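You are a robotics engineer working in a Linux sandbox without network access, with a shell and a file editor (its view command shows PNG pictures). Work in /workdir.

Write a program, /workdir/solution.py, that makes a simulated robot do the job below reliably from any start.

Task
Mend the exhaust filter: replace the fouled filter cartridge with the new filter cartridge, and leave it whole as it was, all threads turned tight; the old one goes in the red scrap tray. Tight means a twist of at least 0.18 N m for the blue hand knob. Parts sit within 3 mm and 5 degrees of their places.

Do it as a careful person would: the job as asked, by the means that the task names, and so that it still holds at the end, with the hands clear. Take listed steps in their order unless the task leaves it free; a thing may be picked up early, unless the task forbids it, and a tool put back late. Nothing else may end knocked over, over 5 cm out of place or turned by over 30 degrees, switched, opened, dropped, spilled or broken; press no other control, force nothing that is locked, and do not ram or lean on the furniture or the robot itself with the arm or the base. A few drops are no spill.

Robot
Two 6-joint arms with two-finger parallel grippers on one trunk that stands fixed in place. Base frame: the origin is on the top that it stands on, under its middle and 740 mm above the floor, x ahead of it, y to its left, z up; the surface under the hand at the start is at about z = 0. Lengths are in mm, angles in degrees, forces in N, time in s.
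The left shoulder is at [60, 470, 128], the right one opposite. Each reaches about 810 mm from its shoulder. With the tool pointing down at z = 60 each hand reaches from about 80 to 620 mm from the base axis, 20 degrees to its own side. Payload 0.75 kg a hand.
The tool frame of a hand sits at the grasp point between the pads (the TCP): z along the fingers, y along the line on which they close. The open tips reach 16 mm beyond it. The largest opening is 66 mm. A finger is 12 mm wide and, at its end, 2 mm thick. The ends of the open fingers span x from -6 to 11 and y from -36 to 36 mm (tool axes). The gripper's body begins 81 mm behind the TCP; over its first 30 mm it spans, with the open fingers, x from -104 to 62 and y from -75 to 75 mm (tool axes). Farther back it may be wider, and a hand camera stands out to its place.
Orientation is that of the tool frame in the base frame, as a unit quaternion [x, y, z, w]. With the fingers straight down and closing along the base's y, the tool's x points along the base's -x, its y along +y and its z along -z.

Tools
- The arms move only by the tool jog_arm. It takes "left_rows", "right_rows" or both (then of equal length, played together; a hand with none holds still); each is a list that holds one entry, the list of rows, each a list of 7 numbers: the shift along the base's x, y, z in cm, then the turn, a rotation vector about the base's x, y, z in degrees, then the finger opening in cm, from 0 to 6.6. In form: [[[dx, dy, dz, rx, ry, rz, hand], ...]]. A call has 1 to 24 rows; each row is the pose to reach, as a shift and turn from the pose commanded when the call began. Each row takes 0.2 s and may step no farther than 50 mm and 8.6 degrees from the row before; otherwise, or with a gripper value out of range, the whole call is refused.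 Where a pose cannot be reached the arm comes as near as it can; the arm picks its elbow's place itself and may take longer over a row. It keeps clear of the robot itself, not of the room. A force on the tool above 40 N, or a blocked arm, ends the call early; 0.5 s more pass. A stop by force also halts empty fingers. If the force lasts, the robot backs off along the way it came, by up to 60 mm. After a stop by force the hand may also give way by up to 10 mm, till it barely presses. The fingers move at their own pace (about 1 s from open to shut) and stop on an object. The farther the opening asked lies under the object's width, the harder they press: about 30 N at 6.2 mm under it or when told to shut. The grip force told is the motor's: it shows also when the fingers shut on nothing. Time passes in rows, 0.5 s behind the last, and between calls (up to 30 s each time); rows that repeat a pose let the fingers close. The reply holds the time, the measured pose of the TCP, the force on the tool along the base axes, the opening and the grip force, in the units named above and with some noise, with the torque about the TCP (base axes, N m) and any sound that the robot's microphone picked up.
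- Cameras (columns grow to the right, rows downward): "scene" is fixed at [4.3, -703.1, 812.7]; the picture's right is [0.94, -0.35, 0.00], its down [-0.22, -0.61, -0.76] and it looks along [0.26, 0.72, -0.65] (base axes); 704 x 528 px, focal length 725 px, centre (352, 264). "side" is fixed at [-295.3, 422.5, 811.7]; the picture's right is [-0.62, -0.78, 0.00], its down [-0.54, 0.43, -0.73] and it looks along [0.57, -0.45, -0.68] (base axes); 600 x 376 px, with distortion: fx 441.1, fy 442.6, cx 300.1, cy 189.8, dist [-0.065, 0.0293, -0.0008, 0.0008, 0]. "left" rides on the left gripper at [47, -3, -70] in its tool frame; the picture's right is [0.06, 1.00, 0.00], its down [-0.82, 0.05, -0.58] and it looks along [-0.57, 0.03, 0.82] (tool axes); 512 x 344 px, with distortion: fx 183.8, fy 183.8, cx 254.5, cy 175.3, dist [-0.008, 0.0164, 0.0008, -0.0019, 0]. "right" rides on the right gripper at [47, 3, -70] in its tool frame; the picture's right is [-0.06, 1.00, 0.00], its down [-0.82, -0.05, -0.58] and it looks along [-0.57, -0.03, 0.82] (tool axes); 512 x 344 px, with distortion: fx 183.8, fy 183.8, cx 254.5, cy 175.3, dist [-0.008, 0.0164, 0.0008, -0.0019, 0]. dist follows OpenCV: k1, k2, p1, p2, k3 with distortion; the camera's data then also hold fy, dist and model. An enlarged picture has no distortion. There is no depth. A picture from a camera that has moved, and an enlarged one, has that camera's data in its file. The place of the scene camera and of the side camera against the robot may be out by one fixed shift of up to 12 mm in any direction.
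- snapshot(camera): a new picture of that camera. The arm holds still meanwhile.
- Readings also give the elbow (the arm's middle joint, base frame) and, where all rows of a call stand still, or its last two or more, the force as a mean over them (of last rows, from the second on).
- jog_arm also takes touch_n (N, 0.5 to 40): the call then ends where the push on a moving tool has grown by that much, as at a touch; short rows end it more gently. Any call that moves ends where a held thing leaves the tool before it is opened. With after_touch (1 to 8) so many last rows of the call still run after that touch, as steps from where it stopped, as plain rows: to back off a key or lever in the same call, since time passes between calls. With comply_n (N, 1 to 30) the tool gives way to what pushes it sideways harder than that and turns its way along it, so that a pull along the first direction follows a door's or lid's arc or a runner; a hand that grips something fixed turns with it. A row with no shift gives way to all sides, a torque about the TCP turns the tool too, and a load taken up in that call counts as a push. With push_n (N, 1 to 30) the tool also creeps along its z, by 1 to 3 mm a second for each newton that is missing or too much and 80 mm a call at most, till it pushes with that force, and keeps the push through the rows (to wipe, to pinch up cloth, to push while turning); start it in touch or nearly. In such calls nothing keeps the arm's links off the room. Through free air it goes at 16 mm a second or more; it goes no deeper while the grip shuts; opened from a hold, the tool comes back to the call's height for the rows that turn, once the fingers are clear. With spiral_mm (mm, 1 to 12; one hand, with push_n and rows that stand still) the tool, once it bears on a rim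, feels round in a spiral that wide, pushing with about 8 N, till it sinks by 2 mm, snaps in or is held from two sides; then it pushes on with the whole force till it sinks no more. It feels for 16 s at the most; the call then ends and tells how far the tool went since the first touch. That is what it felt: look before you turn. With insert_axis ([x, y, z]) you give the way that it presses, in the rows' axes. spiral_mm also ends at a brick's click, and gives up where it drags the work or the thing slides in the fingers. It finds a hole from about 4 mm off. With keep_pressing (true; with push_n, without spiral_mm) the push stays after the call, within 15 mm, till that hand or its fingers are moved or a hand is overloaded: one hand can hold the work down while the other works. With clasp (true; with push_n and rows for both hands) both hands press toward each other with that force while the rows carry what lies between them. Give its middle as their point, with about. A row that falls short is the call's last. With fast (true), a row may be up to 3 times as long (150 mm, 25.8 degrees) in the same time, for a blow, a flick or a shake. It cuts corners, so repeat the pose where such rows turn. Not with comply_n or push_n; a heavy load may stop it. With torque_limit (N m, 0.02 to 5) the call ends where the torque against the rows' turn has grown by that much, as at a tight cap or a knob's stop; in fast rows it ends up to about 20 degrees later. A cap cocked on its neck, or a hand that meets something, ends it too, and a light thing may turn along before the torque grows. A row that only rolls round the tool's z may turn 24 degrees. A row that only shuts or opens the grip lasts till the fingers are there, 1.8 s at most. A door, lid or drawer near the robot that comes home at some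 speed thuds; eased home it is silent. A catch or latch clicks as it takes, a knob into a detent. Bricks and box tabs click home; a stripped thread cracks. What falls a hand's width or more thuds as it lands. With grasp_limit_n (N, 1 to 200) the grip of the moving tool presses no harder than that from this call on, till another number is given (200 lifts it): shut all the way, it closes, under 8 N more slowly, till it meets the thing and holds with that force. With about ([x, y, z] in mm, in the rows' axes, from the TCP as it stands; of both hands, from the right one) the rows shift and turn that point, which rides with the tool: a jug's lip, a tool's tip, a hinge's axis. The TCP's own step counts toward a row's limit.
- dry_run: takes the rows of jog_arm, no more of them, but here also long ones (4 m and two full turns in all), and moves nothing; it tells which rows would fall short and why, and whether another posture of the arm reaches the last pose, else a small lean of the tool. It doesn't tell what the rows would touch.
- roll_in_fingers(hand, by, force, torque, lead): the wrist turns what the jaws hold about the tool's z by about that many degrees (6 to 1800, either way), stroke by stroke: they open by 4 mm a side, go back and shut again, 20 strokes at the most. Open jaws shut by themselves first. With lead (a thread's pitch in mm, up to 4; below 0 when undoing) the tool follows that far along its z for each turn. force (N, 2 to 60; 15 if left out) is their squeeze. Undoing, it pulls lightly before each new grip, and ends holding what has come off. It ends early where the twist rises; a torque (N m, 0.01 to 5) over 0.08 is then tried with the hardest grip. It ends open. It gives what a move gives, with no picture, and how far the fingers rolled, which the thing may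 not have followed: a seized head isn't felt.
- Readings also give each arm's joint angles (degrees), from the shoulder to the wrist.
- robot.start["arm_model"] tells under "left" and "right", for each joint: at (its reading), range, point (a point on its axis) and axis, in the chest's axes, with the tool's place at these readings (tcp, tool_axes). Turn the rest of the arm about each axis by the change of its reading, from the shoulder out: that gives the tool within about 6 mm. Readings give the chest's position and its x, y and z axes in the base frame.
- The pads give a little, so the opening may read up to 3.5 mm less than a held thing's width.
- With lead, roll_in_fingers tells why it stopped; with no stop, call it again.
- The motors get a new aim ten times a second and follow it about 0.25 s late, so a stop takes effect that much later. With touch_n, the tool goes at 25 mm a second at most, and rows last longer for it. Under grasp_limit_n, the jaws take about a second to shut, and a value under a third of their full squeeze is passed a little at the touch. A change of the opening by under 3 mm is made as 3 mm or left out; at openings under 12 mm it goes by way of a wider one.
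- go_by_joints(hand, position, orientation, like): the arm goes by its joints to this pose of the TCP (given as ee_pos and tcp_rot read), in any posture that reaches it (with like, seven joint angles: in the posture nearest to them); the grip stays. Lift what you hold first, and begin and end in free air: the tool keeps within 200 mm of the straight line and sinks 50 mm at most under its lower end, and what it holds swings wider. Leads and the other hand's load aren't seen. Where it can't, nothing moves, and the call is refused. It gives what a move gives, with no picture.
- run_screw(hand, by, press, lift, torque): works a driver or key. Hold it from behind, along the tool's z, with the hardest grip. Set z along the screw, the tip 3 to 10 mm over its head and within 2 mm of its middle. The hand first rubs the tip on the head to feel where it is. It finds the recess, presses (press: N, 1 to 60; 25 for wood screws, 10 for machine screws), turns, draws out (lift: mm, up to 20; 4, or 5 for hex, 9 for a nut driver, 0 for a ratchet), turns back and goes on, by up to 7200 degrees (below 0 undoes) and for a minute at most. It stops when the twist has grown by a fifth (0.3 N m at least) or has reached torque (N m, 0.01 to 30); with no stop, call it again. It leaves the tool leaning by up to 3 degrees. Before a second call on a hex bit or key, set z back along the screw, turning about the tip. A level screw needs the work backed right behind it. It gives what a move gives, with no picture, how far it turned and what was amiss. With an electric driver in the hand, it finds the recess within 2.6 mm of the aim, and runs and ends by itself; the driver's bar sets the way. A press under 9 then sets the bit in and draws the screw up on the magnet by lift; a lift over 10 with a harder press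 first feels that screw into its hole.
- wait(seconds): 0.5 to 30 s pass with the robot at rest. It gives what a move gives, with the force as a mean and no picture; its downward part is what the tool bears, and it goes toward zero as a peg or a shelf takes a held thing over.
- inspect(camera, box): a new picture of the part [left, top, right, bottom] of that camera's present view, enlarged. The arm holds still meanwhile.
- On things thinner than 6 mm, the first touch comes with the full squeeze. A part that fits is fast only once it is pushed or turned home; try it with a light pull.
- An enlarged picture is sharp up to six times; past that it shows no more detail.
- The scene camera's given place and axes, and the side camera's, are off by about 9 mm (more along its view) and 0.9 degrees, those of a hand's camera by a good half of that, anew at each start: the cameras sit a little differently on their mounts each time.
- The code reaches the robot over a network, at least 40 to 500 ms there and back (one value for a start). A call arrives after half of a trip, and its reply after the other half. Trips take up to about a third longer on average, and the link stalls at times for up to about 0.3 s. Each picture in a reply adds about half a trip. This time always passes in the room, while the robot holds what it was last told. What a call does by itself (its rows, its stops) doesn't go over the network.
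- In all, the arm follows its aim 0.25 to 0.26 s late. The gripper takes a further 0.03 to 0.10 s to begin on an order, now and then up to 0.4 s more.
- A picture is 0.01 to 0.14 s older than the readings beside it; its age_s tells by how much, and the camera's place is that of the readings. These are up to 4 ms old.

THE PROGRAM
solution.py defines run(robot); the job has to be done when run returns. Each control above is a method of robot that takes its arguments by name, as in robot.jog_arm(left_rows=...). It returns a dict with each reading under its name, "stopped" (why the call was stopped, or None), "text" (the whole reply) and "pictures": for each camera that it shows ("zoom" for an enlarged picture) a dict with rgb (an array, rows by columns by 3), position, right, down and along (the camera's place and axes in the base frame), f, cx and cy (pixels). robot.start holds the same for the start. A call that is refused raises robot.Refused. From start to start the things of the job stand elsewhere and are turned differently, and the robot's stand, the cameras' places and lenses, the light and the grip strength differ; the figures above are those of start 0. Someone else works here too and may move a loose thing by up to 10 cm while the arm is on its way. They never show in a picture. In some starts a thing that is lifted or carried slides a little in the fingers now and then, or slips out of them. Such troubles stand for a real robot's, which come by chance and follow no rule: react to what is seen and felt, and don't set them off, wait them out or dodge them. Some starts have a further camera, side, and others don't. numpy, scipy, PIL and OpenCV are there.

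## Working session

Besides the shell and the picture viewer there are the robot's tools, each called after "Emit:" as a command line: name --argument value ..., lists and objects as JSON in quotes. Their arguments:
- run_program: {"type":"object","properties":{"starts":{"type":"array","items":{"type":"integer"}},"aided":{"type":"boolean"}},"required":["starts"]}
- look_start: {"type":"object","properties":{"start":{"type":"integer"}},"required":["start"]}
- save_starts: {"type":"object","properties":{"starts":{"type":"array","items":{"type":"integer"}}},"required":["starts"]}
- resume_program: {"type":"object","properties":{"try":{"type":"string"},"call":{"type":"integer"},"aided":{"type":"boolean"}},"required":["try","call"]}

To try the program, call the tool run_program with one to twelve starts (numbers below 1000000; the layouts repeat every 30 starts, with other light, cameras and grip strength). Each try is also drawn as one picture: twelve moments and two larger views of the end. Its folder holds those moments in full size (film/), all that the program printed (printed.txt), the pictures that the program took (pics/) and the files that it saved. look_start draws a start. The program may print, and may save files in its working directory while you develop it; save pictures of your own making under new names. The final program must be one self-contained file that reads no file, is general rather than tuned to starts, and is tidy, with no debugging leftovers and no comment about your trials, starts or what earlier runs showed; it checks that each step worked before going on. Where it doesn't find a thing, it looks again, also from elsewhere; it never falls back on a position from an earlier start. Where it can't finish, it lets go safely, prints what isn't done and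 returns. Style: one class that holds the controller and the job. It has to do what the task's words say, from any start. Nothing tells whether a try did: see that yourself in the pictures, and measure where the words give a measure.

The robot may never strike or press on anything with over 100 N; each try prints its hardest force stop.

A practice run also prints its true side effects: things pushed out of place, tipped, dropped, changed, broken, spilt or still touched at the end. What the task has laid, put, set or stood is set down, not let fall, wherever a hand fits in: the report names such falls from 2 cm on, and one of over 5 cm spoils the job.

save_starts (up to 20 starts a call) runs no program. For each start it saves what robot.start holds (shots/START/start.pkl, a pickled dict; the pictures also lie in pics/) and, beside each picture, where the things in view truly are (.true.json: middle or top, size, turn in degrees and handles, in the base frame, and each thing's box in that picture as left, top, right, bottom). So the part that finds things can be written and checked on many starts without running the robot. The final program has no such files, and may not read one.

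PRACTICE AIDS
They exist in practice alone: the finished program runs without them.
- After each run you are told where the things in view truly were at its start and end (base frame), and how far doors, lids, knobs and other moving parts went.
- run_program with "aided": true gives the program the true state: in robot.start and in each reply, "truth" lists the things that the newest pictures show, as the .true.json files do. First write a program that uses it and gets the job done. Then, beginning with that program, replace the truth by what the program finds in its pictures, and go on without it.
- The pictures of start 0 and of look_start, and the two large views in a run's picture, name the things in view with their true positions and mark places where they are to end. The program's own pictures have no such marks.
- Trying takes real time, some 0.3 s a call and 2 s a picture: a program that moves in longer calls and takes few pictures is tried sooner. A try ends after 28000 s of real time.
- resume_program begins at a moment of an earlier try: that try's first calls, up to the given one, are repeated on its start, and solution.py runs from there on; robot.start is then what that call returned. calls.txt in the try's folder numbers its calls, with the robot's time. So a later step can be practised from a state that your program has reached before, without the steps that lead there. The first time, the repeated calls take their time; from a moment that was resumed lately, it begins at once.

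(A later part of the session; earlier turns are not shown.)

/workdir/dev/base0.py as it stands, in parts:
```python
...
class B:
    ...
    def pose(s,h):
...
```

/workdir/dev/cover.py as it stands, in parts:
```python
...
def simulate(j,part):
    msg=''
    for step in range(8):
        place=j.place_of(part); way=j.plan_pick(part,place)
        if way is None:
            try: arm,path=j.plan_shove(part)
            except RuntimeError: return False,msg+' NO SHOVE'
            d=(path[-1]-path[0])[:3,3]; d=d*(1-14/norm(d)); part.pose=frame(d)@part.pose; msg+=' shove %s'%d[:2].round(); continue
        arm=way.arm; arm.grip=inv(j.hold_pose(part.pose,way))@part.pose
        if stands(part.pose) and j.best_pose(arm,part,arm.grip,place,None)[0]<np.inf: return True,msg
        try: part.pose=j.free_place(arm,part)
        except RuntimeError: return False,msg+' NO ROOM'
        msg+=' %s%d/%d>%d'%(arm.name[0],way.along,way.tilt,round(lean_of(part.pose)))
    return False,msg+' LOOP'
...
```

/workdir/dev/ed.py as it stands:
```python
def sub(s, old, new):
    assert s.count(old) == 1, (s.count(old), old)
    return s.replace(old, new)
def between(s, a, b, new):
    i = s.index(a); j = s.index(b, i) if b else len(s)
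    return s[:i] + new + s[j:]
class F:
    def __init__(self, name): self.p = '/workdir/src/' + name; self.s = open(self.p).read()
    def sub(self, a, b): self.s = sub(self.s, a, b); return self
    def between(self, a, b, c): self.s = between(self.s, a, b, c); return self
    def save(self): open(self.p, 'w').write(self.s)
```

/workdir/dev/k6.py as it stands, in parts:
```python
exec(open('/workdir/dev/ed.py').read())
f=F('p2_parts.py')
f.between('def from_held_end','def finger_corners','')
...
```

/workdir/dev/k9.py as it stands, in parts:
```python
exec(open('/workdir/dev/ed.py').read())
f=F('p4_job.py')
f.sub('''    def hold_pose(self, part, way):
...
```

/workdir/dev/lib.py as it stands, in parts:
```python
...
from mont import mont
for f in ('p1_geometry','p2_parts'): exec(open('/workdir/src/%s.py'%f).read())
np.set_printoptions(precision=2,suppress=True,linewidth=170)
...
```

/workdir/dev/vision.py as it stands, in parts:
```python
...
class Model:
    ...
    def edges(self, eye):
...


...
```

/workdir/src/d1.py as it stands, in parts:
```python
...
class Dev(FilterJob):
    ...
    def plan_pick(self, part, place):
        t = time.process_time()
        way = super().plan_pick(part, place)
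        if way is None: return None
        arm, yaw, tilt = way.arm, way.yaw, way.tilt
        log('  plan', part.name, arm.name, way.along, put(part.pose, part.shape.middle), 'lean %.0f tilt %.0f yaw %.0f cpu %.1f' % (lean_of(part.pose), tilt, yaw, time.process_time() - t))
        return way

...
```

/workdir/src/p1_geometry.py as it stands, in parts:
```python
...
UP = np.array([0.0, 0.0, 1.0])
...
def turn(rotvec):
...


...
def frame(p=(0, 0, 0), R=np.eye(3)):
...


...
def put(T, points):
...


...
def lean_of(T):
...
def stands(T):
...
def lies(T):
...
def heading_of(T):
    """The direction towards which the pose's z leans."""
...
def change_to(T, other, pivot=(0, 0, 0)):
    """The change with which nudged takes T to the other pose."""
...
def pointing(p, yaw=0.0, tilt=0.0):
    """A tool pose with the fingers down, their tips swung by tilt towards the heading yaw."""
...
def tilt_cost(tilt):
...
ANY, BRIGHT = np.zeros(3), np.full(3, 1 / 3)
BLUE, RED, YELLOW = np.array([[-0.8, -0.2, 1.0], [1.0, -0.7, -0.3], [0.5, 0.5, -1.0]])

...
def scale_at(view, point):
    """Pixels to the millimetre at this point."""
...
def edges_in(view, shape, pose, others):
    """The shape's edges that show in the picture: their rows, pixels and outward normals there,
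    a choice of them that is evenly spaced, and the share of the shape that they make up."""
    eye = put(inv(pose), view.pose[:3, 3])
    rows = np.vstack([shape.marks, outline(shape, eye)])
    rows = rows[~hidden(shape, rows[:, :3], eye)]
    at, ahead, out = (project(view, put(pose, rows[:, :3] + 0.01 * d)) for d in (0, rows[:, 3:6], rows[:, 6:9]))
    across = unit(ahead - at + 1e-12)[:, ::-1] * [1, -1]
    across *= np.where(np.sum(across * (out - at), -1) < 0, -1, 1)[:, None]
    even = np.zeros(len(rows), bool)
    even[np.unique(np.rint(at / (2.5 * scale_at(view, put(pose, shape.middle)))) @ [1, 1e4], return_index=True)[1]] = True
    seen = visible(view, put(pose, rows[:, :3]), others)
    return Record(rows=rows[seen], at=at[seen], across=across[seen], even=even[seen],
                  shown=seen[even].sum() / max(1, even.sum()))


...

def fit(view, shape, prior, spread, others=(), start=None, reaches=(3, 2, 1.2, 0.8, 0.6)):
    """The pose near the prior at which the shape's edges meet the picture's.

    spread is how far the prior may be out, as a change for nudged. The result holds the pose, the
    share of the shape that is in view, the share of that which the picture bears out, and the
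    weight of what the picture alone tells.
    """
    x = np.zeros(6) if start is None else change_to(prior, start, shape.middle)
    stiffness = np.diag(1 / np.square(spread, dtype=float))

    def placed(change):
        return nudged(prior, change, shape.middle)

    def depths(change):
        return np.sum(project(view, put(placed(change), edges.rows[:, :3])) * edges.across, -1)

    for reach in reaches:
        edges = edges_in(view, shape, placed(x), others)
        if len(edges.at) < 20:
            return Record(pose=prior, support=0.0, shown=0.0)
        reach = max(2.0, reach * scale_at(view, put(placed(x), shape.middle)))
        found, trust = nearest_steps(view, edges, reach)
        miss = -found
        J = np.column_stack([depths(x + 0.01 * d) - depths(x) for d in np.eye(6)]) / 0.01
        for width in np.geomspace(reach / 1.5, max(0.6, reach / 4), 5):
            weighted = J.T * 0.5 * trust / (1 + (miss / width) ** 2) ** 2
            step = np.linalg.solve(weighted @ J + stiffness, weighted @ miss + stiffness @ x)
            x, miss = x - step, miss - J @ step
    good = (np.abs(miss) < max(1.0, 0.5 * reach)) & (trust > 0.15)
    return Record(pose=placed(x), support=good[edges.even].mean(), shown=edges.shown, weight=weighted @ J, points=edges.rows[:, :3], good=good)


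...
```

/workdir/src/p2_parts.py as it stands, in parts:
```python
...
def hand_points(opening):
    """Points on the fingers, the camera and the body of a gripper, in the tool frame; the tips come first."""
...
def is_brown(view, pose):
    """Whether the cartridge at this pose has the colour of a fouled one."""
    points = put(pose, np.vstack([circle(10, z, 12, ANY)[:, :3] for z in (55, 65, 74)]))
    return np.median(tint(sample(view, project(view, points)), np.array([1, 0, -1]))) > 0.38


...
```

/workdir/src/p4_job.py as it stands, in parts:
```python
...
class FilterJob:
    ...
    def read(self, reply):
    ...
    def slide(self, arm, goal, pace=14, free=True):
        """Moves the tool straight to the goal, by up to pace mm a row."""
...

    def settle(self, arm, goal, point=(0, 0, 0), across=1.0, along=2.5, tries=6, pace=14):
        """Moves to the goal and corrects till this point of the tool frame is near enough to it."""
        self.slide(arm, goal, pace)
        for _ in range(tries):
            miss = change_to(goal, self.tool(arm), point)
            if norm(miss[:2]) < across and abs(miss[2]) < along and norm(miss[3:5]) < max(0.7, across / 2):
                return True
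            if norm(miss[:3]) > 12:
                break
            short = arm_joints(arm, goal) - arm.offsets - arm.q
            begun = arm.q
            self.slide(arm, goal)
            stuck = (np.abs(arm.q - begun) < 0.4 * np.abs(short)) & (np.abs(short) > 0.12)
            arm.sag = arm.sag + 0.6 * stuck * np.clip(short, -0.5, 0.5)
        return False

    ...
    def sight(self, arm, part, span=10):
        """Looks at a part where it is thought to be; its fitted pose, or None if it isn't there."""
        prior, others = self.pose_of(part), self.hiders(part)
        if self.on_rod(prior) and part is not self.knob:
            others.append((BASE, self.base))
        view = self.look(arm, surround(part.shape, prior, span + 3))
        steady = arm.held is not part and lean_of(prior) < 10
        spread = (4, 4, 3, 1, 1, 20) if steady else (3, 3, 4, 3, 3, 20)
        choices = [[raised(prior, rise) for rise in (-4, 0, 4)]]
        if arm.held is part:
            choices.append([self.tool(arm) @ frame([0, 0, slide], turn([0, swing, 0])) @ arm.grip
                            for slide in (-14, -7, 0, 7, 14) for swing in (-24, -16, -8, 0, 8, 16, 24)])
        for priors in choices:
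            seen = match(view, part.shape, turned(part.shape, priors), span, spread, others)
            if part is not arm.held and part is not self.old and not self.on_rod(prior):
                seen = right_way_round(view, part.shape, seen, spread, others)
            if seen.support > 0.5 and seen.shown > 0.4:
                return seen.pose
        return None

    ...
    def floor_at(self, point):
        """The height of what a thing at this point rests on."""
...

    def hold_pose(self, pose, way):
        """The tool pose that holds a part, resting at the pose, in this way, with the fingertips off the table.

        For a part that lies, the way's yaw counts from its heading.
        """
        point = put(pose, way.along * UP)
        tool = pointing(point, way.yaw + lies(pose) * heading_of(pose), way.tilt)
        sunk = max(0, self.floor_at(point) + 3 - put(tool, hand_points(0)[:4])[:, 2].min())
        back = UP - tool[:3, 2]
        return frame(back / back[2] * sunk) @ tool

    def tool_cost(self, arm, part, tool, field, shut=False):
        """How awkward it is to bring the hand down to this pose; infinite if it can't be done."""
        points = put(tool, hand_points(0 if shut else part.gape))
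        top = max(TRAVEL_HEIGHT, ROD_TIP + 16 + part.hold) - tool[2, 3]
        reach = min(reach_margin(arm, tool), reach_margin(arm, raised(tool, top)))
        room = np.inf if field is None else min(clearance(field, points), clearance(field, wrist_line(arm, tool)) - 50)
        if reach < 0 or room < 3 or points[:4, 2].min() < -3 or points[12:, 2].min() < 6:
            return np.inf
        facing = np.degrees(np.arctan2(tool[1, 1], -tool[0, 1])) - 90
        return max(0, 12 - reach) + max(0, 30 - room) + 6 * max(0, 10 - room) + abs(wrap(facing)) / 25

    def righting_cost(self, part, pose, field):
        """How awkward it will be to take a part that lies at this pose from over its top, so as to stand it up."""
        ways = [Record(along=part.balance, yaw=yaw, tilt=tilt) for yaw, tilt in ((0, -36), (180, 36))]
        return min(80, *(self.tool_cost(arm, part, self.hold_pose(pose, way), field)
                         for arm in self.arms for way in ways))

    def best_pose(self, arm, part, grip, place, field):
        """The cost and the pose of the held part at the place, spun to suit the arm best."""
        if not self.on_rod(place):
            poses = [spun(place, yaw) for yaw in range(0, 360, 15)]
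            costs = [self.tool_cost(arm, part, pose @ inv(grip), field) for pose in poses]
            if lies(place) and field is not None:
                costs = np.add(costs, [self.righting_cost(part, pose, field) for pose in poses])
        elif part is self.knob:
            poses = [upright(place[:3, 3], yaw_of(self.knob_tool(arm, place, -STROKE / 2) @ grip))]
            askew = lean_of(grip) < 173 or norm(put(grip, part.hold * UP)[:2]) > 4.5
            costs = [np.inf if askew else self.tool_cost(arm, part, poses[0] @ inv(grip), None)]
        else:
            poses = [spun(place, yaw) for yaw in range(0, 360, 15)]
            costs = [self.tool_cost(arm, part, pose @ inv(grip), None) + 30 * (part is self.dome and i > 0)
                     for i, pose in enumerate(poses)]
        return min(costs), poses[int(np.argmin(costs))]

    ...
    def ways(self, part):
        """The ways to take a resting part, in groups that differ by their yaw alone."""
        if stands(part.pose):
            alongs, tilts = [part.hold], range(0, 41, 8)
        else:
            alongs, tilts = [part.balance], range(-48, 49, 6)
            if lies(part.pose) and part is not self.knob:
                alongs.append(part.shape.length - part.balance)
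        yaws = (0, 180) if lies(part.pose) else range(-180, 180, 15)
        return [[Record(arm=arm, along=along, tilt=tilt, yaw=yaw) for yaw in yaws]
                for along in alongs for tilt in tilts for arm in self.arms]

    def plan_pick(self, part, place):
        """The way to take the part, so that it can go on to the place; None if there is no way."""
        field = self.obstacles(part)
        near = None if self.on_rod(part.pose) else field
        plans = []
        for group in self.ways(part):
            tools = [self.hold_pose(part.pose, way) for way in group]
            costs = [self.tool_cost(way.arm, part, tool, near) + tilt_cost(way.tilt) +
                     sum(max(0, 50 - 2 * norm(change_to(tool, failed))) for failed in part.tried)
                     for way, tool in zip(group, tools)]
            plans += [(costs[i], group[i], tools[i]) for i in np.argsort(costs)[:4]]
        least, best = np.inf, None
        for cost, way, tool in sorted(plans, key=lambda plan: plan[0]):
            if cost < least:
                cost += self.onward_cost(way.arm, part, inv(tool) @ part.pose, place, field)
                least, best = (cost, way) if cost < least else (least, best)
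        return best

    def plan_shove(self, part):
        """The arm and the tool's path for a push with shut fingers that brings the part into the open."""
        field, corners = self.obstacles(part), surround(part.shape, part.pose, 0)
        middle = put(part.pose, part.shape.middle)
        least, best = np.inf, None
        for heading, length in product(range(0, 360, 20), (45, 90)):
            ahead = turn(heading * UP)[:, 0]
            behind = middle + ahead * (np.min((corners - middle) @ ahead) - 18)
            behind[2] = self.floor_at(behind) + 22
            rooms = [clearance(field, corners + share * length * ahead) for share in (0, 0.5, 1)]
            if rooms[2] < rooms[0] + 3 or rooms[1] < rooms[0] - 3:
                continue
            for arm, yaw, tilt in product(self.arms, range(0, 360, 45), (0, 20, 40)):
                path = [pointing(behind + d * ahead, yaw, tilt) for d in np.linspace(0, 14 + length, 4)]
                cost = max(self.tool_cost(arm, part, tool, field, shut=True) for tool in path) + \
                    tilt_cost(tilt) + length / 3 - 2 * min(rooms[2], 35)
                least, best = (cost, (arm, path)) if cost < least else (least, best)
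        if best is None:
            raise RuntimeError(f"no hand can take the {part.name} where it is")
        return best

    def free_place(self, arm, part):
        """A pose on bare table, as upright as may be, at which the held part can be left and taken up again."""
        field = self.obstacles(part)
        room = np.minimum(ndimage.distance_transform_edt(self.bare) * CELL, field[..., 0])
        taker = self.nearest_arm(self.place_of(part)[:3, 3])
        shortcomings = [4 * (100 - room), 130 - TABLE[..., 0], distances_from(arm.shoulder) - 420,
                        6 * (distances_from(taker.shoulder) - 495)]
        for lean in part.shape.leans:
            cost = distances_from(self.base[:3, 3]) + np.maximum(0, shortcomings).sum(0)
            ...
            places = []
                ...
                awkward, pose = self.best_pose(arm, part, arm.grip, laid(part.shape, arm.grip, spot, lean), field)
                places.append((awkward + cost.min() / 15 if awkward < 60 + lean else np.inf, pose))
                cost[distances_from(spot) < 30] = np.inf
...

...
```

View /workdir/v/a.png

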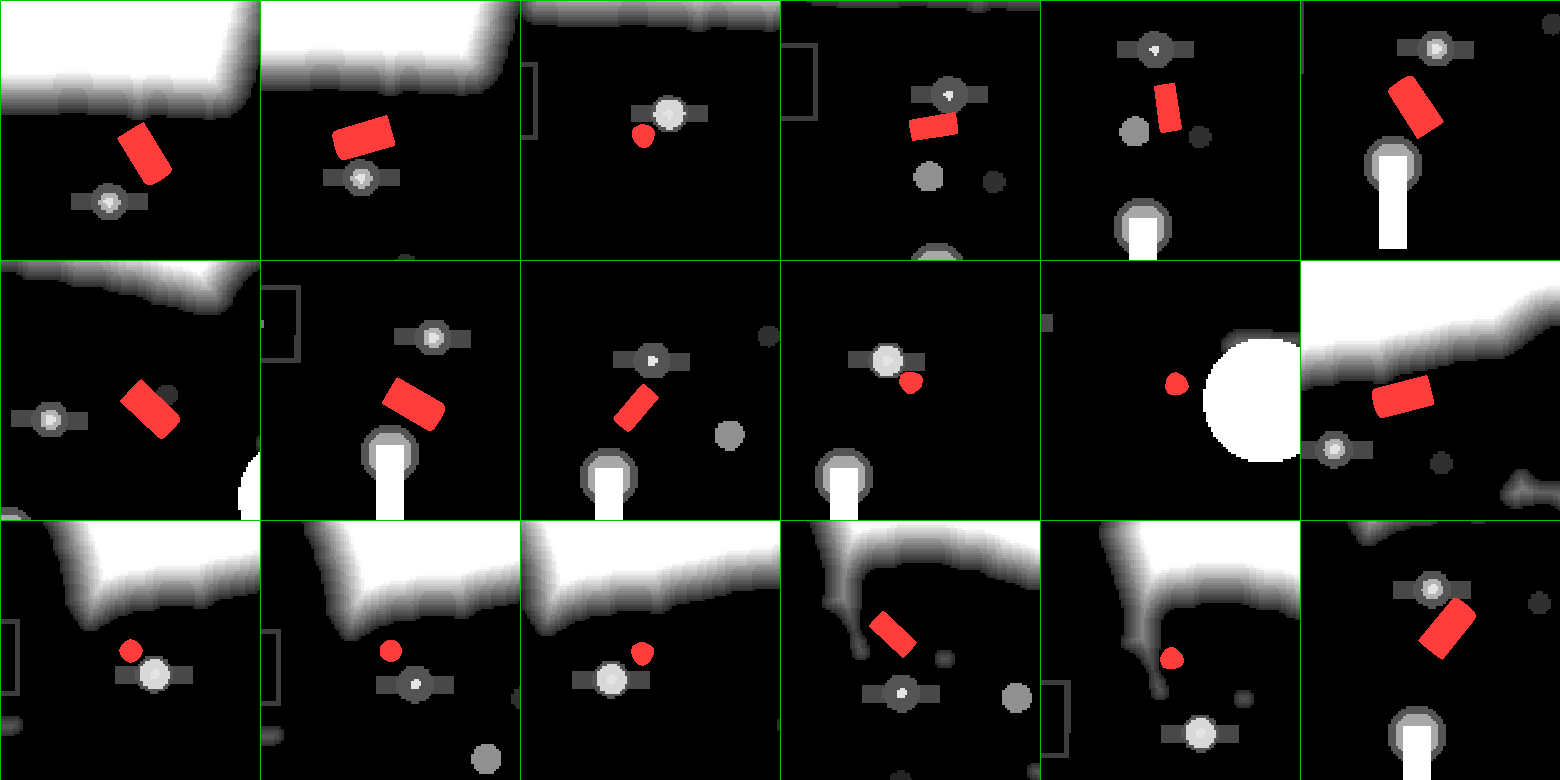

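```bash
cd /workdir; cat > dev/k11.py <<'E'
exec(open('/workdir/dev/ed.py').read())
f=F('p4_job.py')
f.between('    def hold_pose(self','    def tool_cost','''    def hold_pose(self, part, pose, way):
        """The tool pose that holds the part, resting at the pose, in this way, with the fingertips off the table.

        For a part that lies, the way's yaw counts from its heading, and its sway is a turn about its axis.
        """
        point = put(pose, way.along * UP)
        R = pointing(point, way.yaw + lies(pose) * heading_of(pose), way.tilt)[:3, :3]
        tool = frame(point, turn(way.sway * pose[:3, 2]) @ R)
        sunk = max(0, self.floor_at(point) + 3 - put(tool, hand_points(part.gape)[:4])[:, 2].min())
        back = UP - tool[:3, 2]
        return frame(back / back[2] * sunk) @ tool

''')
f.s=f.s.replace('self.hold_pose(part.pose, way)','self.hold_pose(part, part.pose, way)')
f.between('    def righting_cost','    def best_pose','''    def retaking_cost(self, part, pose, field):
        """How awkward it will be to take the part up from this pose: from over its top if it lies, else plumb."""
        angles = ((0, -36), (180, 36)) if lies(pose) else ((0, 0), (120, 0), (-120, 0))
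        ways = [Record(along=part.balance, yaw=yaw, tilt=tilt, sway=0) for yaw, tilt in angles]
        return min(80, *(self.tool_cost(arm, part, self.hold_pose(part, pose, way), field)
                         for arm in self.arms for way in ways))

''')
f.sub("self.righting_cost(","self.retaking_cost(")
f.sub('''                places.append((awkward''','''                if not lean and lean_of(pose @ inv(arm.grip)) < 173:
                    awkward += self.retaking_cost(part, pose, field) / 2
                places.append((awkward''')
f.between('''        if stands(part.pose):
            alongs, tilts''','    def plan_pick','''        alongs, sways, tilts, yaws = [part.balance], [0], range(-48, 49, 6), range(-180, 180, 15)
        if stands(part.pose):
            alongs, tilts = [part.hold], range(0, 41, 8)
        elif lies(part.pose):
            sways, yaws = np.array([0, -0.4, 0.4]) * part.width, (0, 180)
            if part is not self.knob:
                alongs += [part.shape.length - part.balance, 12, part.shape.length - 16]
        return [[Record(arm=arm, along=along, sway=sway, tilt=tilt, yaw=yaw,
                        cost=abs(along - alongs[0]) + 2 * abs(sway) + tilt_cost(tilt)) for yaw in yaws]
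                for along, sway, tilt, arm in product(alongs, sways, tilts, self.arms)]

''')
f.sub("near) + tilt_cost(way.tilt) +","near) + way.cost +")
f.sub("product(range(0, 360, 20), (45, 90))","product(range(0, 360, 15), (30, 60, 100))")
f.sub("product(self.arms, range(0, 360, 45), (0, 20, 40))","product(self.arms, range(0, 360, 30), (0, 15, 30, 45))")
f.save()
E
python3 dev/k11.py; sed -i 's/j.hold_pose(part.pose,way)/j.hold_pose(part,part.pose,way)/; s/%d\/%d>%d.%(arm.name\[0\],way.along,way.tilt,/%d\/%d\/%d>%d'"'"'%(arm.name[0],way.along,way.tilt,way.sway,/' dev/cover.py; (timeout 560 python3 dev/k10.py 0 > v/c1.txt 2>&1 &) ; timeout 560 python3 dev/k10.py 1 > v/c2.txt 2>&1; sleep 25; cat v/c1.txt v/c2.txt
```

```text
('029_start48', 'dome', 73, -60, 90, -148) True  r76/24/-18>0 2s
('029_start48', 'knob', -35, 37, 57, 123) False  NO SHOVE 8s
('029_start48', 'new', -95, -22, 90, 8) True  r58/-6/12>90 r55/42/0>0 11s
('029_start47', 'dome', 13, -164, 90, -134) True  r76/-6/18>0 3s
('029_start47', 'new', -78, 24, 90, 139) False  NO SHOVE 5s
('029_start47', 'knob', -105, -258, 57, -48) True  r18/-36/-13>57 r18/30/0>0 4s
('027_start69', 'knob', 35, 35, 180, 0) False  NO SHOVE 4s
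('027_start69', 'knob', 40, -55, 57, 109) False  shove [15. 26.] NO SHOVE 9s
('026_start52', 'knob', 120, 44, 57, -172) False  NO SHOVE 5s
('029_start48', 'dome', 61, -5, 90, 106) True  shove [ 8. 29.] l60/36/18>0 8s
('029_start48', 'new', -53, 23, 90, -81) True  l12/42/-12>90 r55/48/0>0 13s
('029_start47', 'dome', -94, 32, 90, 33) True  l60/-36/-18>0 2s
('029_start47', 'dome', -110, 27, 90, -121) True  r76/-18/-18>0 2s
('029_start47', 'knob', -40, -40, 57, -5) True  shove [ 50. -87.] r18/-30/0>0 11s
('027_start69', 'dome', 81, -111, 90, 104) True  r32/0/-18>90 r60/48/0>0 10s
('027_start69', 'new', 51, 37, 180, 0) False  NO SHOVE 2s
('026_start52', 'new', 92, 11, 90, 47) False  NO SHOVE 2s
('027_start69', 'dome', -64, -28, 90, -39) True  r32/0/18>90 r60/48/0>0 10s
```

```bash
cd /workdir; ./L 029_start73 | sed -n '/DROP dome/,$p' | grep -v '^  v.*sup 0.[0-3].* sh [01]\.[0-9]* d.*lean \(8\|9\|17\|18\)' | grep -v 'settle\|press\|turn ' | cut -c1-130 | head -120
```

```text
DROP dome [ 254.73 -195.08   53.3 ]
RECOVER LookupError('dropped dome') 301
LOCATE dome 301
  v68 DOME sup 0.25 sh 1.00 d [-1.6 -0.  -0.8] at [ 300.6 -196.    -0.8] lean 0.2
  v68 DOME sup 0.56 sh 1.00 d [16.  -1.5 -2.9] at [ 272.1 -196.2   21.2] lean 89.9
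  v68 DOME sup 0.47 sh 1.00 d [15.9 -3.7 -2.9] at [ 272.  -198.8   21.3] lean 90.0
  v69 DOME sup 0.18 sh 1.00 d [ 2.6  5.6 -0.4] at [ 278.7 -196.5   -0.4] lean 0.1
  v69 DOME sup 0.54 sh 1.00 d [42.2  4.3 -4.1] at [ 272.4 -196.5   20.1] lean 89.9
  v69 DOME sup 0.43 sh 1.00 d [41.7  2.   0.4] at [ 271.8 -199.6   24.5] lean 89.9
  v70 DOME sup 0.26 sh 1.00 d [-10.1   2.8  -0.2] at [ 300.2 -196.1   -0.2] lean 0.2
  v70 DOME sup 0.67 sh 1.00 d [ 7.7  1.4 -3.2] at [ 271.9 -196.2   21. ] lean 89.9
  v70 DOME sup 0.68 sh 1.00 d [ 7.7  1.4 -3.1] at [ 271.9 -196.2   21. ] lean 89.9
  v71 DOME sup 0.23 sh 1.00 d [20.3 17.6 -0.8] at [ 455.3 -131.7   -0.8] lean 0.2
  v71 DOME sup 0.55 sh 1.00 d [27.1 -3.   0.3] at [ 461.7 -198.4   24.5] lean 90.1
  v71 DOME sup 0.42 sh 1.00 d [27.  -3.6  0.5] at [ 462.1 -107.    25.5] lean 91.0
  located [ 317.92 -197.53   21.06] lean 90 heading -2 low -3.2 cpu 30.8
PICK  call 308 t 609 dome
  plan dome right 32.0 [ 317.92 -197.53   21.06] lean 90 tilt 42 yaw 180 cpu 1.4
  v72 DOME sup 0.84 sh 0.27 d [-2.1  1.2  2.8] at [ 269.9 -195.    23.9] lean 90.0
RECOVER LookupError('the dome is not where it was') 312
LOCATE dome 312
  v74 DOME sup 0.26 sh 1.00 d [0.8 6.9 0. ] at [ 286.4 -198.1    0. ] lean 0.1
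  v74 DOME sup 0.51 sh 1.00 d [31.7  8.2  0.7] at [ 363.2 -197.8   27.4] lean 93.1
  v74 DOME sup 0.50 sh 1.00 d [31.7  8.3  0.7] at [ 363.2 -197.6   27.4] lean 93.1
  v75 DOME sup 0.26 sh 1.00 d [-1.6  8.6  1.2] at [ 330.6 -198.2    1.2] lean 1.0
  v75 DOME sup 0.50 sh 1.00 d [-16.    8.7  -0.3] at [ 362.2 -202.5   24.9] lean 91.2
  v75 DOME sup 0.45 sh 1.00 d [-16.7   8.3   0.2] at [ 361.6 -200.1   22.9] lean 88.1
  v76 DOME sup 0.26 sh 1.00 d [12.   4.1 -1.2] at [ 328.9 -201.9   -1.2] lean 0.9
  v76 DOME sup 0.53 sh 1.00 d [ 0.1  6.7 -2. ] at [ 362.9 -202.5   23. ] lean 91.0
  v76 DOME sup 0.57 sh 1.00 d [0.2 6.1 5.9] at [ 271.3 -196.5   29.4] lean 89.1
  v77 DOME sup 0.02 sh 1.00 d [14.7 13.3 -0. ] at [ 475.  -232.6   -0. ] lean 0.0
  v79 DOME sup 0.22 sh 1.00 d [-0.7 -5.1 -0.1] at [ 286.1 -209.1   -0.1] lean 0.1
  v79 DOME sup 0.69 sh 1.00 d [30.   7.3 -1.3] at [ 270.8 -195.4   23.2] lean 90.4
  v79 DOME sup 0.69 sh 1.00 d [30.   7.3 -1.4] at [ 270.9 -195.4   23. ] lean 90.2
  v80 DOME sup 0.32 sh 1.00 d [-0.   8.8 -0.9] at [ 332.2 -204.9   -0.9] lean 0.5
  v80 DOME sup 0.51 sh 1.00 d [-14.6  17.2   0.1] at [ 363.4 -198.1   27.5] lean 94.0
  v80 DOME sup 0.51 sh 1.00 d [-14.6  17.2   0.1] at [ 363.4 -198.    27.4] lean 93.9
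  v81 DOME sup 0.28 sh 1.00 d [10.5 -2.  -0.2] at [ 329.1 -207.8   -0.2] lean 0.6
  v81 DOME sup 0.66 sh 1.00 d [-1.7  9.8 -0.5] at [ 270.9 -195.3   23.1] lean 89.3
  v81 DOME sup 0.70 sh 1.00 d [-1.5  9.8 -1.2] at [ 271.2 -195.2   21.4] lean 88.0
  v82 DOME sup 0.10 sh 1.00 d [ -3.7 -17.5  -0. ] at [ 288.4 -179.1   -0. ] lean 0.1
  v82 DOME sup 0.76 sh 1.00 d [ 25.2 -34.9  -1.5] at [ 271.3 -195.2   21.1] lean 88.1
  v82 DOME sup 0.76 sh 1.00 d [ 25.2 -34.9  -1.5] at [ 271.3 -195.2   21.1] lean 88.1
  located [ 317.23 -196.53   22.7 ] lean 88 heading -2 low -3.1 cpu 61.4
PICK  call 326 t 696 dome
  plan dome right 32.0 [ 317.23 -196.53   22.7 ] lean 88 tilt 42 yaw 180 cpu 1.7
  v83 DOME sup 0.83 sh 0.27 d [-1.2 -0.   1.8] at [ 270.1 -194.7   23.3] lean 88.4
RECOVER LookupError('the dome is not where it was') 330
LOCATE dome 330
  v85 DOME sup 0.32 sh 1.00 d [ 0.9  7.6 -0.7] at [ 286.4 -197.4   -0.7] lean 0.2
  v85 DOME sup 0.57 sh 1.00 d [31.4  5.8 -0.3] at [ 362.6 -204.2   27. ] lean 93.8
  v85 DOME sup 0.64 sh 1.00 d [31.4  5.4  6.2] at [ 271.1 -196.9   30. ] lean 89.5
  v86 DOME sup 0.24 sh 1.00 d [-1.4  3.   0.3] at [ 331.1 -197.5    0.4] lean 0.7
  v86 DOME sup 0.49 sh 1.00 d [-15.5   1.6   4.9] at [ 271.2 -199.8   28.6] lean 89.4
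  v86 DOME sup 0.54 sh 1.00 d [-15.7   1.8   5.5] at [ 271.  -196.7   29.3] lean 89.4
  v87 DOME sup 0.28 sh 1.00 d [12.9  8.  -0. ] at [ 329.7 -198.7   -0. ] lean 0.4
  v87 DOME sup 0.51 sh 1.00 d [ 0.3  8.5 -2.3] at [ 363.1 -201.8   24.3] lean 92.9
  v87 DOME sup 0.53 sh 1.00 d [0.1 6.9 5.8] at [ 271.2 -197.1   29.4] lean 89.2
  v88 DOME sup 0.22 sh 0.90 d [ 19. -10.   1.] at [ 458.7 -126.3    1. ] lean 0.2
  v88 DOME sup 0.55 sh 1.00 d [ 22.9 -35.7   1.7] at [ 462.1 -197.9   25.7] lean 89.7
  v88 DOME sup 0.62 sh 0.46 d [46.7 20.6 -0.5] at [454.7 -62.3  25.8] lean 92.6
  located [ 316.99 -199.6    30.4 ] lean 90 heading -3 low 5.8 cpu 31.6
PICK  call 338 t 749 dome
  plan dome right 32.0 [ 316.99 -199.6    30.4 ] lean 90 tilt 42 yaw 180 cpu 1.7
  v89 DOME sup 0.77 sh 0.26 d [-0.8  3.  -5.9] at [ 270.2 -194.8   23.4] lean 88.6
RECOVER LookupError('the dome is not where it was') 342
LOCATE dome 342
  v91 DOME sup 0.32 sh 1.00 d [ 1.2  6.9 -0.7] at [ 286.6 -198.2   -0.7] lean 0.1
  v91 DOME sup 0.57 sh 1.00 d [31.4  8.4 -1.6] at [ 271.  -195.5   21. ] lean 88.0
  v91 DOME sup 0.48 sh 1.00 d [31.2  8.4 -1.2] at [ 270.7 -195.5   22.4] lean 89.2
  v92 DOME sup 0.23 sh 1.00 d [ 5.2 12.3 -0.5] at [ 336.2 -196.8   -0.5] lean 0.3
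  v92 DOME sup 0.59 sh 1.00 d [-13.4   9.9   5. ] at [ 271.4 -197.9   28.6] lean 89.2
  v92 DOME sup 0.63 sh 1.00 d [-13.4   9.8   5.2] at [ 271.4 -197.7   28.8] lean 89.2
  v93 DOME sup 0.31 sh 1.00 d [10.1  2.6  1.3] at [ 328.5 -202.3    1.3] lean 0.4
  v93 DOME sup 0.57 sh 1.00 d [-1.6  8.5 -0.8] at [ 271.1 -195.6   21.3] lean 87.4
  v93 DOME sup 0.51 sh 1.00 d [-1.4  5.8  6.4] at [ 271.3 -196.9   29.9] lean 89.1
  v94 DOME sup 0.08 sh 1.00 d [-5.2  8.6 -0.1] at [ 285.5 -126.5   -0.1] lean 0.0
  v94 DOME sup 0.43 sh 1.00 d [ 5.3 -5.1  8.1] at [ 295.1 -186.2   30.2] lean 87.4
  located [ 317.34 -199.31   29.39] lean 89 heading -2 low 4.6 cpu 31.2
PICK  call 350 t 803 dome
  plan dome right 32.0 [ 317.34 -199.31   29.39] lean 89 tilt 0 yaw 0 cpu 1.7
  v95 DOME sup 0.66 sh 1.00 d [-0.5  2.8 -6.1] at [ 270.8 -195.3   22.1] lean 88.6
  v96 DOME sup 0.61 sh 1.00 d [ 0.9  0.3 -0. ] at [ 271.7 -195.1   23.2] lean 89.9
  width 44.0
  v97 DOME sup 0.64 sh 1.00 d [0.  0.5 1.6] at [ 273.1 -193.7  228.4] lean 90.8
SET_ASIDE  call 362 t 857 right
  set_down [ 266.   -208.17   24.2 ] lean 90 tool tilt 1
  v98 DOME sup 0.56 sh 1.00 d [-1.  -0.4 -0.6] at [ 263.8 -212.3   73. ] lean 89.2
  v99 DOME sup 0.69 sh 1.00 d [ 1.  -1.  -0.7] at [ 268.3 -208.5   23.4] lean 90.0
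PICK  call 374 t 876 dome
  plan dome right 32.0 [ 314.32 -208.39   23.47] lean 90 tilt 42 yaw 180 cpu 1.5
  v100 DOME sup 0.92 sh 0.32 d [-3.6 -0.1 -1.3] at [ 264.7 -208.2   23.1] lean 91.2
RECOVER LookupError('the dome is not where it was') 379
LOCATE dome 379
  v102 DOME sup 0.19 sh 1.00 d [ 0.7  9.2 -0.4] at [ 282.9 -209.5   -0.4] lean 0.2
  v102 DOME sup 0.53 sh 1.00 d [31.4  7.5 -1.5] at [ 359.6 -214.1   25.5] lean 93.4
  v102 DOME sup 0.60 sh 1.00 d [29.8  6.8  0. ] at [ 358.1 -211.2   22.4] lean 87.8
  v103 DOME sup 0.23 sh 1.00 d [ 3.8  8.7 -0.3] at [ 333.  -210.2   -0.3] lean 0.5
  v103 DOME sup 0.52 sh 1.00 d [-14.8   6.9   5. ] at [ 268.  -212.2   28.7] lean 89.4
  v103 DOME sup 0.52 sh 1.00 d [-16.4   7.1   1. ] at [ 358.5 -212.6   24.3] lean 88.9
  v104 DOME sup 0.31 sh 1.00 d [11.9  6.1 -0.8] at [ 325.6 -212.1   -0.8] lean 0.5
  v104 DOME sup 0.61 sh 1.00 d [ 0.4  9.6 -1.8] at [ 359.8 -208.7   25.2] lean 93.5
  v104 DOME sup 0.63 sh 1.00 d [-0.3  9.6 -1.4] at [ 267.2 -208.8   23.8] lean 91.2
  v105 DOME sup 0.16 sh 1.00 d [  3.4 -15.6  -0.2] at [ 291.4 -190.3   -0.2] lean 0.4
  v105 DOME sup 0.48 sh 1.00 d [ 25.1 -33.8   7.3] at [ 267.4 -208.4   29.6] lean 87.6
  v105 DOME sup 0.48 sh 1.00 d [ 25.4 -37.5   5.7] at [ 267.7 -210.7   29.2] lean 89.2
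  located [ 313.23 -208.88   22.79] lean 91 heading -0 low -2.2 cpu 31.9
PICK  call 387 t 900 dome
  plan dome right 60 [ 313.23 -208.88   22.79] lean 91 tilt 30 yaw 180 cpu 1.5
  v106 DOME sup 0.68 sh 0.62 d [-0.6  0.9  0.9] at [ 266.6 -208.    23.7] lean 90.0
  v107 DOME sup 0.77 sh 1.00 d [0.4 0.4 0.9] at [ 267.  -207.7   24.5] lean 89.8
  width 44.0
  v108 DOME sup 0.81 sh 1.00 d [ 0.2 -0.5  1.3] at [ 269.2 -206.4  226.4] lean 90.5
SET_ASIDE  call 399 t 958 right
  set_down [ 280. -196.    0.] lean 0 tool tilt 60
  v109 DOME sup 0.78 sh 1.00 d [-0.6  0.6 -0.5] at [ 278.5 -197.    50.4] lean 0.4
  v110 DOME sup 0.97 sh 1.00 d [-1.  -1.4 -0.3] at [ 282.  -193.7   -0.3] lean 0.3
PICK  call 411 t 982 dome
  plan dome right 64 [ 281.97 -193.68   45.74] lean 0 tilt 0 yaw -30 cpu 0.6
  v111 DOME sup 0.62 sh 1.00 d [ 1.9 -1.6 -0.1] at [ 284.1 -195.5   -0.3] lean 0.4
```

```bash
cd /workdir; cat > dev/k12.py <<'E'
exec(open('/workdir/dev/ed.py').read())
f=F('p4_job.py')
f.sub("            if seen.support > 0.5 and seen.shown > 0.4:\n","            if seen.support * min(1, 0.5 + seen.shown) > 0.5:\n")
f.save()
f=F('d1.py')
f.sub("'lean %.0f tilt %.0f yaw %.0f cpu %.1f' % (lean_of(part.pose), tilt, yaw,","'lean %.0f tilt %.0f yaw %.0f sway %.0f cpu %.1f' % (lean_of(part.pose), tilt, yaw, way.sway,")
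f.save()
E
python3 dev/k12.py; ./build.sh d1.py r3.py
```

```text
(no output)
```

Emit:
run_program --starts '[5,48,74,77]'

```text
start 5: the program ran to its end; ended at 1342 s after 571 calls; force stops 0; side effects: none; picture: runs/030_start5/film.png
truly, at the start (base frame, mm): new filter cartridge middle [338.0, -181.0, 37.0], turned -145.0 degrees; steel filter dome middle [285.0, -120.0, 92.0], turned -90.0 degrees; blue hand knob middle [285.0, -120.0, 150.0], turned -90.0 degrees; scrap top [305.0, 165.0, 4.0], turned -90.0 degrees; red scrap tray middle [305.0, 165.0, 18.0], turned -90.0 degrees; filter leaflet middle [550.0, -90.0, 133.0], turned -84.0 degrees
truly, at the end (base frame, mm): 
> the knob has slipped
The cartridge is changed and the knob is tight.

start 48: the program ran to its end; ended at 1200 s after 553 calls; force stops 0; side effects: none; picture: runs/030_start48/film.png
truly, at the start (base frame, mm): new filter cartridge middle [287.0, -157.0, 37.0], turned -67.0 degrees; steel filter dome middle [285.0, -20.0, 92.0], turned -90.0 degrees; blue hand knob middle [285.0, -20.0, 150.0], turned -90.0 degrees; scrap top [305.0, 265.0, 4.0], turned -90.0 degrees; red scrap tray middle [305.0, 265.0, 18.0], turned -90.0 degrees; filter leaflet middle [539.0, -7.0, 133.0], turned -92.0 degrees
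truly, at the end (base frame, mm): new filter cartridge middle [285.0, -20.0, 83.0], turned -88.0 degrees; steel filter dome middle [285.0, -21.0, 92.0], turned -85.0 degrees; blue hand knob middle [285.0, -20.0, 150.0], turned -24.0 degrees; fouled filter cartridge middle [306.0, 269.0, 41.0], turned 22.0 degrees; scrap top [305.0, 265.0, 4.0], turned -90.0 degrees; red scrap tray middle [305.0, 265.0, 18.0], turned -90.0 degrees
The cartridge is changed and the knob is tight.

start 74: the program ran to its end; ended at 1451 s after 684 calls; force stops 0; side effects: none; picture: runs/030_start74/film.png
truly, at the start (base frame, mm): new filter cartridge middle [265.0, 9.0, 37.0], turned -14.0 degrees; steel filter dome middle [285.0, -70.0, 92.0], turned -90.0 degrees; blue hand knob middle [285.0, -70.0, 150.0], turned -90.0 degrees; scrap top [305.0, 215.0, 4.0], turned -90.0 degrees; red scrap tray middle [305.0, 215.0, 18.0], turned -90.0 degrees; filter leaflet middle [537.0, -146.0, 133.0], turned -82.0 degrees
truly, at the end (base frame, mm): new filter cartridge middle [285.0, -70.0, 83.0], turned 11.0 degrees; steel filter dome middle [285.0, -69.0, 92.0], turned 138.0 degrees; blue hand knob middle [285.0, -70.0, 150.0], turned 5.0 degrees; fouled filter cartridge middle [308.0, 212.0, 41.0], turned 117.0 degrees; scrap top [305.0, 215.0, 4.0], turned -90.0 degrees; red scrap tray middle [305.0, 215.0, 18.0], turned -90.0 degrees
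> the way to the fouled cartridge is blocked
> the fouled cartridge has slipped
> the dome is not where it was
> the dome has slipped
> the dome has slipped
The cartridge is changed and the knob is tight.

start 77: the program ran to its end; ended at 1245 s after 591 calls; force stops 0; side effects: none; picture: runs/030_start77/film.png
truly, at the start (base frame, mm): new filter cartridge middle [299.0, 7.0, 37.0], turned 23.0 degrees; steel filter dome middle [185.0, -70.0, 92.0], turned -90.0 degrees; blue hand knob middle [185.0, -70.0, 150.0], turned -90.0 degrees; scrap top [205.0, 215.0, 4.0], turned -90.0 degrees; red scrap tray middle [205.0, 215.0, 18.0], turned -90.0 degrees; filter leaflet middle [505.0, -158.0, 133.0], turned -102.0 degrees
truly, at the end (base frame, mm): new filter cartridge middle [185.0, -70.0, 83.0], turned 44.0 degrees; steel filter dome middle [185.0, -69.0, 92.0], turned -34.0 degrees; blue hand knob middle [185.0, -70.0, 150.0], turned 145.0 degrees; fouled filter cartridge middle [207.0, 221.0, 41.0], turned -122.0 degrees; scrap top [205.0, 215.0, 4.0], turned -90.0 degrees; red scrap tray middle [205.0, 215.0, 18.0], turned -90.0 degrees; filter leaflet middle [505.0, -158.0, 133.0], turned -102.0 degrees
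> the way to the fouled cartridge is blocked
> the way to the new cartridge is blocked
> the dome is not where it was
The cartridge is changed and the knob is tight.
```

```bash
cd /workdir; for r in 030_start74 030_start77; do ./L $r | grep -B7 'is blocked' | cut -c1-140; done; ./L 030_start5 | tail -32 | grep -v '^  v.*sup 0.[0-3]' | cut -c1-140; python3 -c "
from PIL import Image
im=Image.open('runs/030_start5/film.png'); print(im.size); im.crop((0,im.size[1]//2,im.size[0],im.size[1])).save('v/a.png')"
```

```text
  v29 CARTRIDGE sup 0.94 sh 1.00 d [-18.2  23.3  -2. ] at [121.6 107.3  13.3] lean 87.9
  v29 CARTRIDGE sup 0.94 sh 1.00 d [-18.1  23.2  -1.8] at [ 72. 162.  16.] lean 91.8
  located [ 96.83 134.59  14.8 ] lean 92 heading -48 low -2.9 cpu 4.6
PICK  call 145 t 297 fouled cartridge
  plan fouled cartridge right 55 [ 96.83 134.59  14.8 ] lean 92 tilt 48 yaw 180 sway 0 cpu 8.1
  v30 CARTRIDGE sup 0.85 sh 0.86 d [-1.5 -1.1  0.3] at [ 70.4 160.8  15.5] lean 90.6
  settle False 1 [ -2.6  -5.3 -11.9  -1.4   1.1] z 58
RECOVER LookupError('the way to the fouled cartridge is blocked') 151
  v29 CARTRIDGE sup 0.95 sh 1.00 d [ 20.2 -18.9  -1. ] at [173.   11.9  16. ] lean 90.6
  v29 CARTRIDGE sup 1.00 sh 1.00 d [ 20.2 -19.   -1.1] at [124.1  67.4  15.1] lean 89.5
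  located [148.51  39.61  15.46] lean 89 heading -49 low -1.4 cpu 5.2
PICK  call 138 t 306 fouled cartridge
  plan fouled cartridge left 55 [148.51  39.61  15.46] lean 89 tilt -6 yaw 180 sway 0 cpu 5.1
  v30 CARTRIDGE sup 0.76 sh 1.00 d [-0.2 -1.8  2. ] at [123.9  65.6  17.5] lean 90.1
  settle False 1 [-0.5  8.6 -8.6  1.4 -2. ] z 58
RECOVER LookupError('the way to the fouled cartridge is blocked') 143
--
  press 2 short 3.8 [ 1.24 -2.62  1.76] F [-3.5 -5.5 11.1] foot [ 284.18 -146.66   18.34]
  press 6 short 7.7 [ 2.54 -0.88  1.66] F [-4.1 -8.  18. ] foot [ 285.61 -144.91   18.  ]
  v59 CARTRIDGE sup 0.74 sh 1.00 d [ 2.5 -1.5  2.3] at [ 287.6 -146.4   19. ] lean 90.1
PICK  call 283 t 636 new cartridge
  plan new cartridge left 55 [ 297.33 -110.76   18.91] lean 90 tilt 42 yaw 180 sway 0 cpu 5.7
  v60 CARTRIDGE sup 0.51 sh 1.00 d [-3.2 -1.4 -3.9] at [ 284.2 -147.7   16.5] lean 92.3
  settle False 1 [  0.1   2.5 -12.5   0.8   1. ] z 62
RECOVER LookupError('the way to the new cartridge is blocked') 289
  settle True 4 [ 0.3 -0.4  1.2 -0.   0.2] z 176
  press 5 short 2.9 [-0.18 -1.18 -2.11] F [ 2.2  0.7 10.7] foot [ 288.47 -121.27  144.9 ]
  press -8 short 7.9 [-0.1  -0.01  0.09] F [  2.6   4.4 -26.1] foot [ 287.91 -121.07  142.29]
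  settle True 1 [-0.3 -0.9  1.6 -0.1  0. ] z 165
  width 34.3
  settle True 2 [-0.9 -0.4  0.4  0.1 -0.1] z 164
  width 34.5
  settle True 1 [ 0.5  0.7 -0.2  0.2 -0.1] z 163
  width 34.3
  settle True 1 [-0.8 -0.5 -0.9  0.1 -0. ] z 162
  width 33.2
TIGHTEN  call 542 t 1272 right
  settle True 2 [-0.6  0.1  0.2  0.1 -0. ] z 161
  width 34.3
  turn 60 q -99 twist 0.04 z 139.10
  turn 60 q -39 twist 0.08 z 138.93
  turn 60 q 21 twist 0.04 z 138.77
  turn 60 q 81 twist 0.09 z 138.60
  turn 60 q 141 twist 0.04 z 138.44
  settle True 2 [ 0.6 -0.6 -1.6 -0.3  0.1] z 160
  width 33.8
  turn 60 q -98 twist 0.04 z 138.27
  turn 60 q -38 twist 0.03 z 138.10
  turn 60 q 21 twist 0.07 z 137.94
  turn 60 q 81 twist 0.07 z 137.77
   STOP 1328: stopped in row 8 (right hand): the torque grew by the amount asked; the commanded pose is now the measured one
  turn 60 q 107 twist -0.23 z 137.70
  turn 3 q 107 twist 0.25 z 137.70
  turn 3 q 110 twist 0.30 z 137.69
  turn 3 q 112 twist 0.39 z 137.69
  turn 3 q 115 twist 0.47 z 137.68
  v114 KNOB sup 0.95 sh 1.00 d [0.1 0.4 1.1] at [ 287.7 -120.8  137.8] lean 1.3
(1280, 1000)
```

View /workdir/v/a.png

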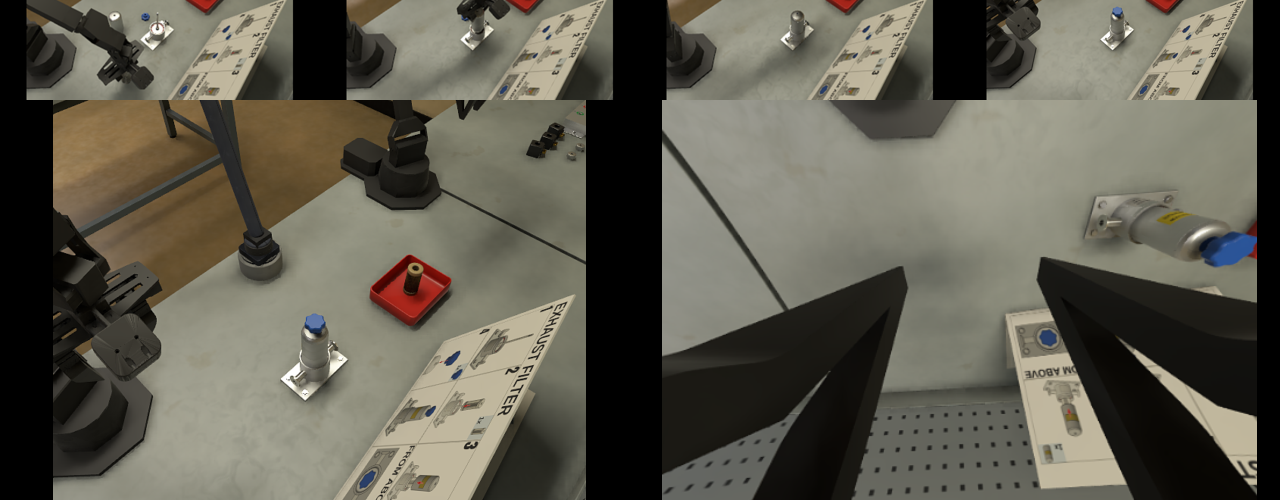

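```bash
cd /workdir; cat > dev/k13.py <<'E'
exec(open('/workdir/dev/ed.py').read())
f=F('p4_job.py')
f.sub("            if norm(miss[:3]) > 12:\n","            if miss[2] > 12:\n")
f.sub('''    def settle(self, arm, goal, point=(0, 0, 0), across=1.0, along=2.5, tries=6, pace=14):
        """Moves to the goal and corrects till this point of the tool frame is near enough to it."""
        self.slide(arm, goal, pace)
''','''    def settle(self, arm, goal, point=(0, 0, 0), across=1.0, along=2.5, tries=6):
        """Moves to the goal and corrects till this point of the tool frame is near enough, or the tool is held up."""
        self.slide(arm, goal)
''')
f.save()
f=F('p1_geometry.py')
f.sub('''    return Record(pose=placed(x), support=good[edges.even].mean(), shown=edges.shown, weight=weighted @ J, points=edges.rows[:, :3], good=good)''','''    return Record(pose=placed(x), support=good[edges.even].mean(), shown=edges.shown, weight=weighted @ J)''')
f.sub("BLUE, RED, YELLOW = np.array([[-0.8, -0.2, 1.0], [1.0, -0.7, -0.3], [0.5, 0.5, -1.0]])","BLUE, RED, BROWN = np.array([[-0.8, -0.2, 1.0], [1.0, -0.7, -0.3], [1.0, 0.0, -1.0]])")
f.sub('''def fit(view, shape, prior, spread, others=(), start=None, reaches=(3, 2, 1.2, 0.8, 0.6)):''','''def fit(view, shape, prior, spread, others=()):''')
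f.sub('''    x = np.zeros(6) if start is None else change_to(prior, start, shape.middle)
''','''    x = np.zeros(6)
''')
f.sub('''    for reach in reaches:
''','''    for millimetres in (3, 2, 1.2, 0.8, 0.6):
''')
f.sub("reach = max(2.0, reach * scale_at","reach = max(2.0, millimetres * scale_at")
f.sub('''    even = np.zeros(len(rows), bool)
    even[np.unique(np.rint(at / (2.5 * scale_at(view, put(pose, shape.middle)))) @ [1, 1e4], return_index=True)[1]] = True
''','''    tiles = np.rint(at / (2.5 * scale_at(view, put(pose, shape.middle)))) @ [1, 1e4]
    even = np.isin(np.arange(len(rows)), np.unique(tiles, return_index=True)[1])
''')
f.save()
f=F('p2_parts.py')
f.sub("np.array([1, 0, -1]))) > 0.38","BROWN)) > 0.38")
f.save()
E
python3 dev/k13.py
cat > build.sh <<'E'
#!/bin/bash
cd /workdir/src; cat p1_geometry.py p2_parts.py p4_job.py "$@" > ../solution.py
[ "$1" = d1.py ] && sed -i 's/weight=weighted @ J)/weight=weighted @ J, points=edges.rows[:, :3], good=good)/' ../solution.py
python3 -m py_compile ../solution.py
E
sed -i "s|for f in ('p1_geometry','p2_parts'): exec(open('/workdir/src/%s.py'%f).read())|for f in ('p1_geometry','p2_parts'): exec(open('/workdir/src/%s.py'%f).read().replace('weight=weighted @ J)','weight=weighted @ J, points=edges.rows[:, :3], good=good)'))|" dev/lib.py
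./build.sh p5_run.py; awk 'length>120{print FILENAME": "FNR": "length}' solution.py; python3 -m pyflakes solution.py 2>&1 | head; grep -n 'settle(' src/p4_job.py | cut -c1-150
python3 - <<'E'
import re,ast
s=open('/workdir/solution.py').read()
names=set(re.findall(r'def (\w+)',s))|set(re.findall(r'\b[A-Z][A-Z_]+\b',s))
print([n for n in names if len(re.findall(r'\b'+n+r'\b',s))<2])
E
./build.sh d1.py r1.py; rm -rf src_v3; cp -r src src_v3
```

```text
python3.13: No module named pyflakes
132:    def settle(self, arm, goal, point=(0, 0, 0), across=1.0, along=2.5, tries=6):
643:            self.settle(arm, goal, across=1.5, tries=3)
656:        self.settle(arm, raised(first, 50), across=1.5, tries=3)
706:        self.settle(arm, raised(tool, 45), across=4, along=4, tries=2)
768:        self.settle(arm, raised(seat, ROD_TIP + 7 - part.seat) @ inv(arm.grip), arm.grip[:3, 3], 1.0, 3)
780:            self.settle(arm, frame(shift) @ before @ inv(arm.grip), put(arm.grip, length * UP), 0.7, 3)
822:        self.settle(arm, self.knob_tool(arm, self.knob.pose, roll), across=1.2, along=2, tries=4)
848:            self.settle(arm, raised(tool, 8), arm.grip[:3, 3], 0.7, 2)
['__init__', 'INTER_NEAREST', 'run', 'CC_STAT_AREA']
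```

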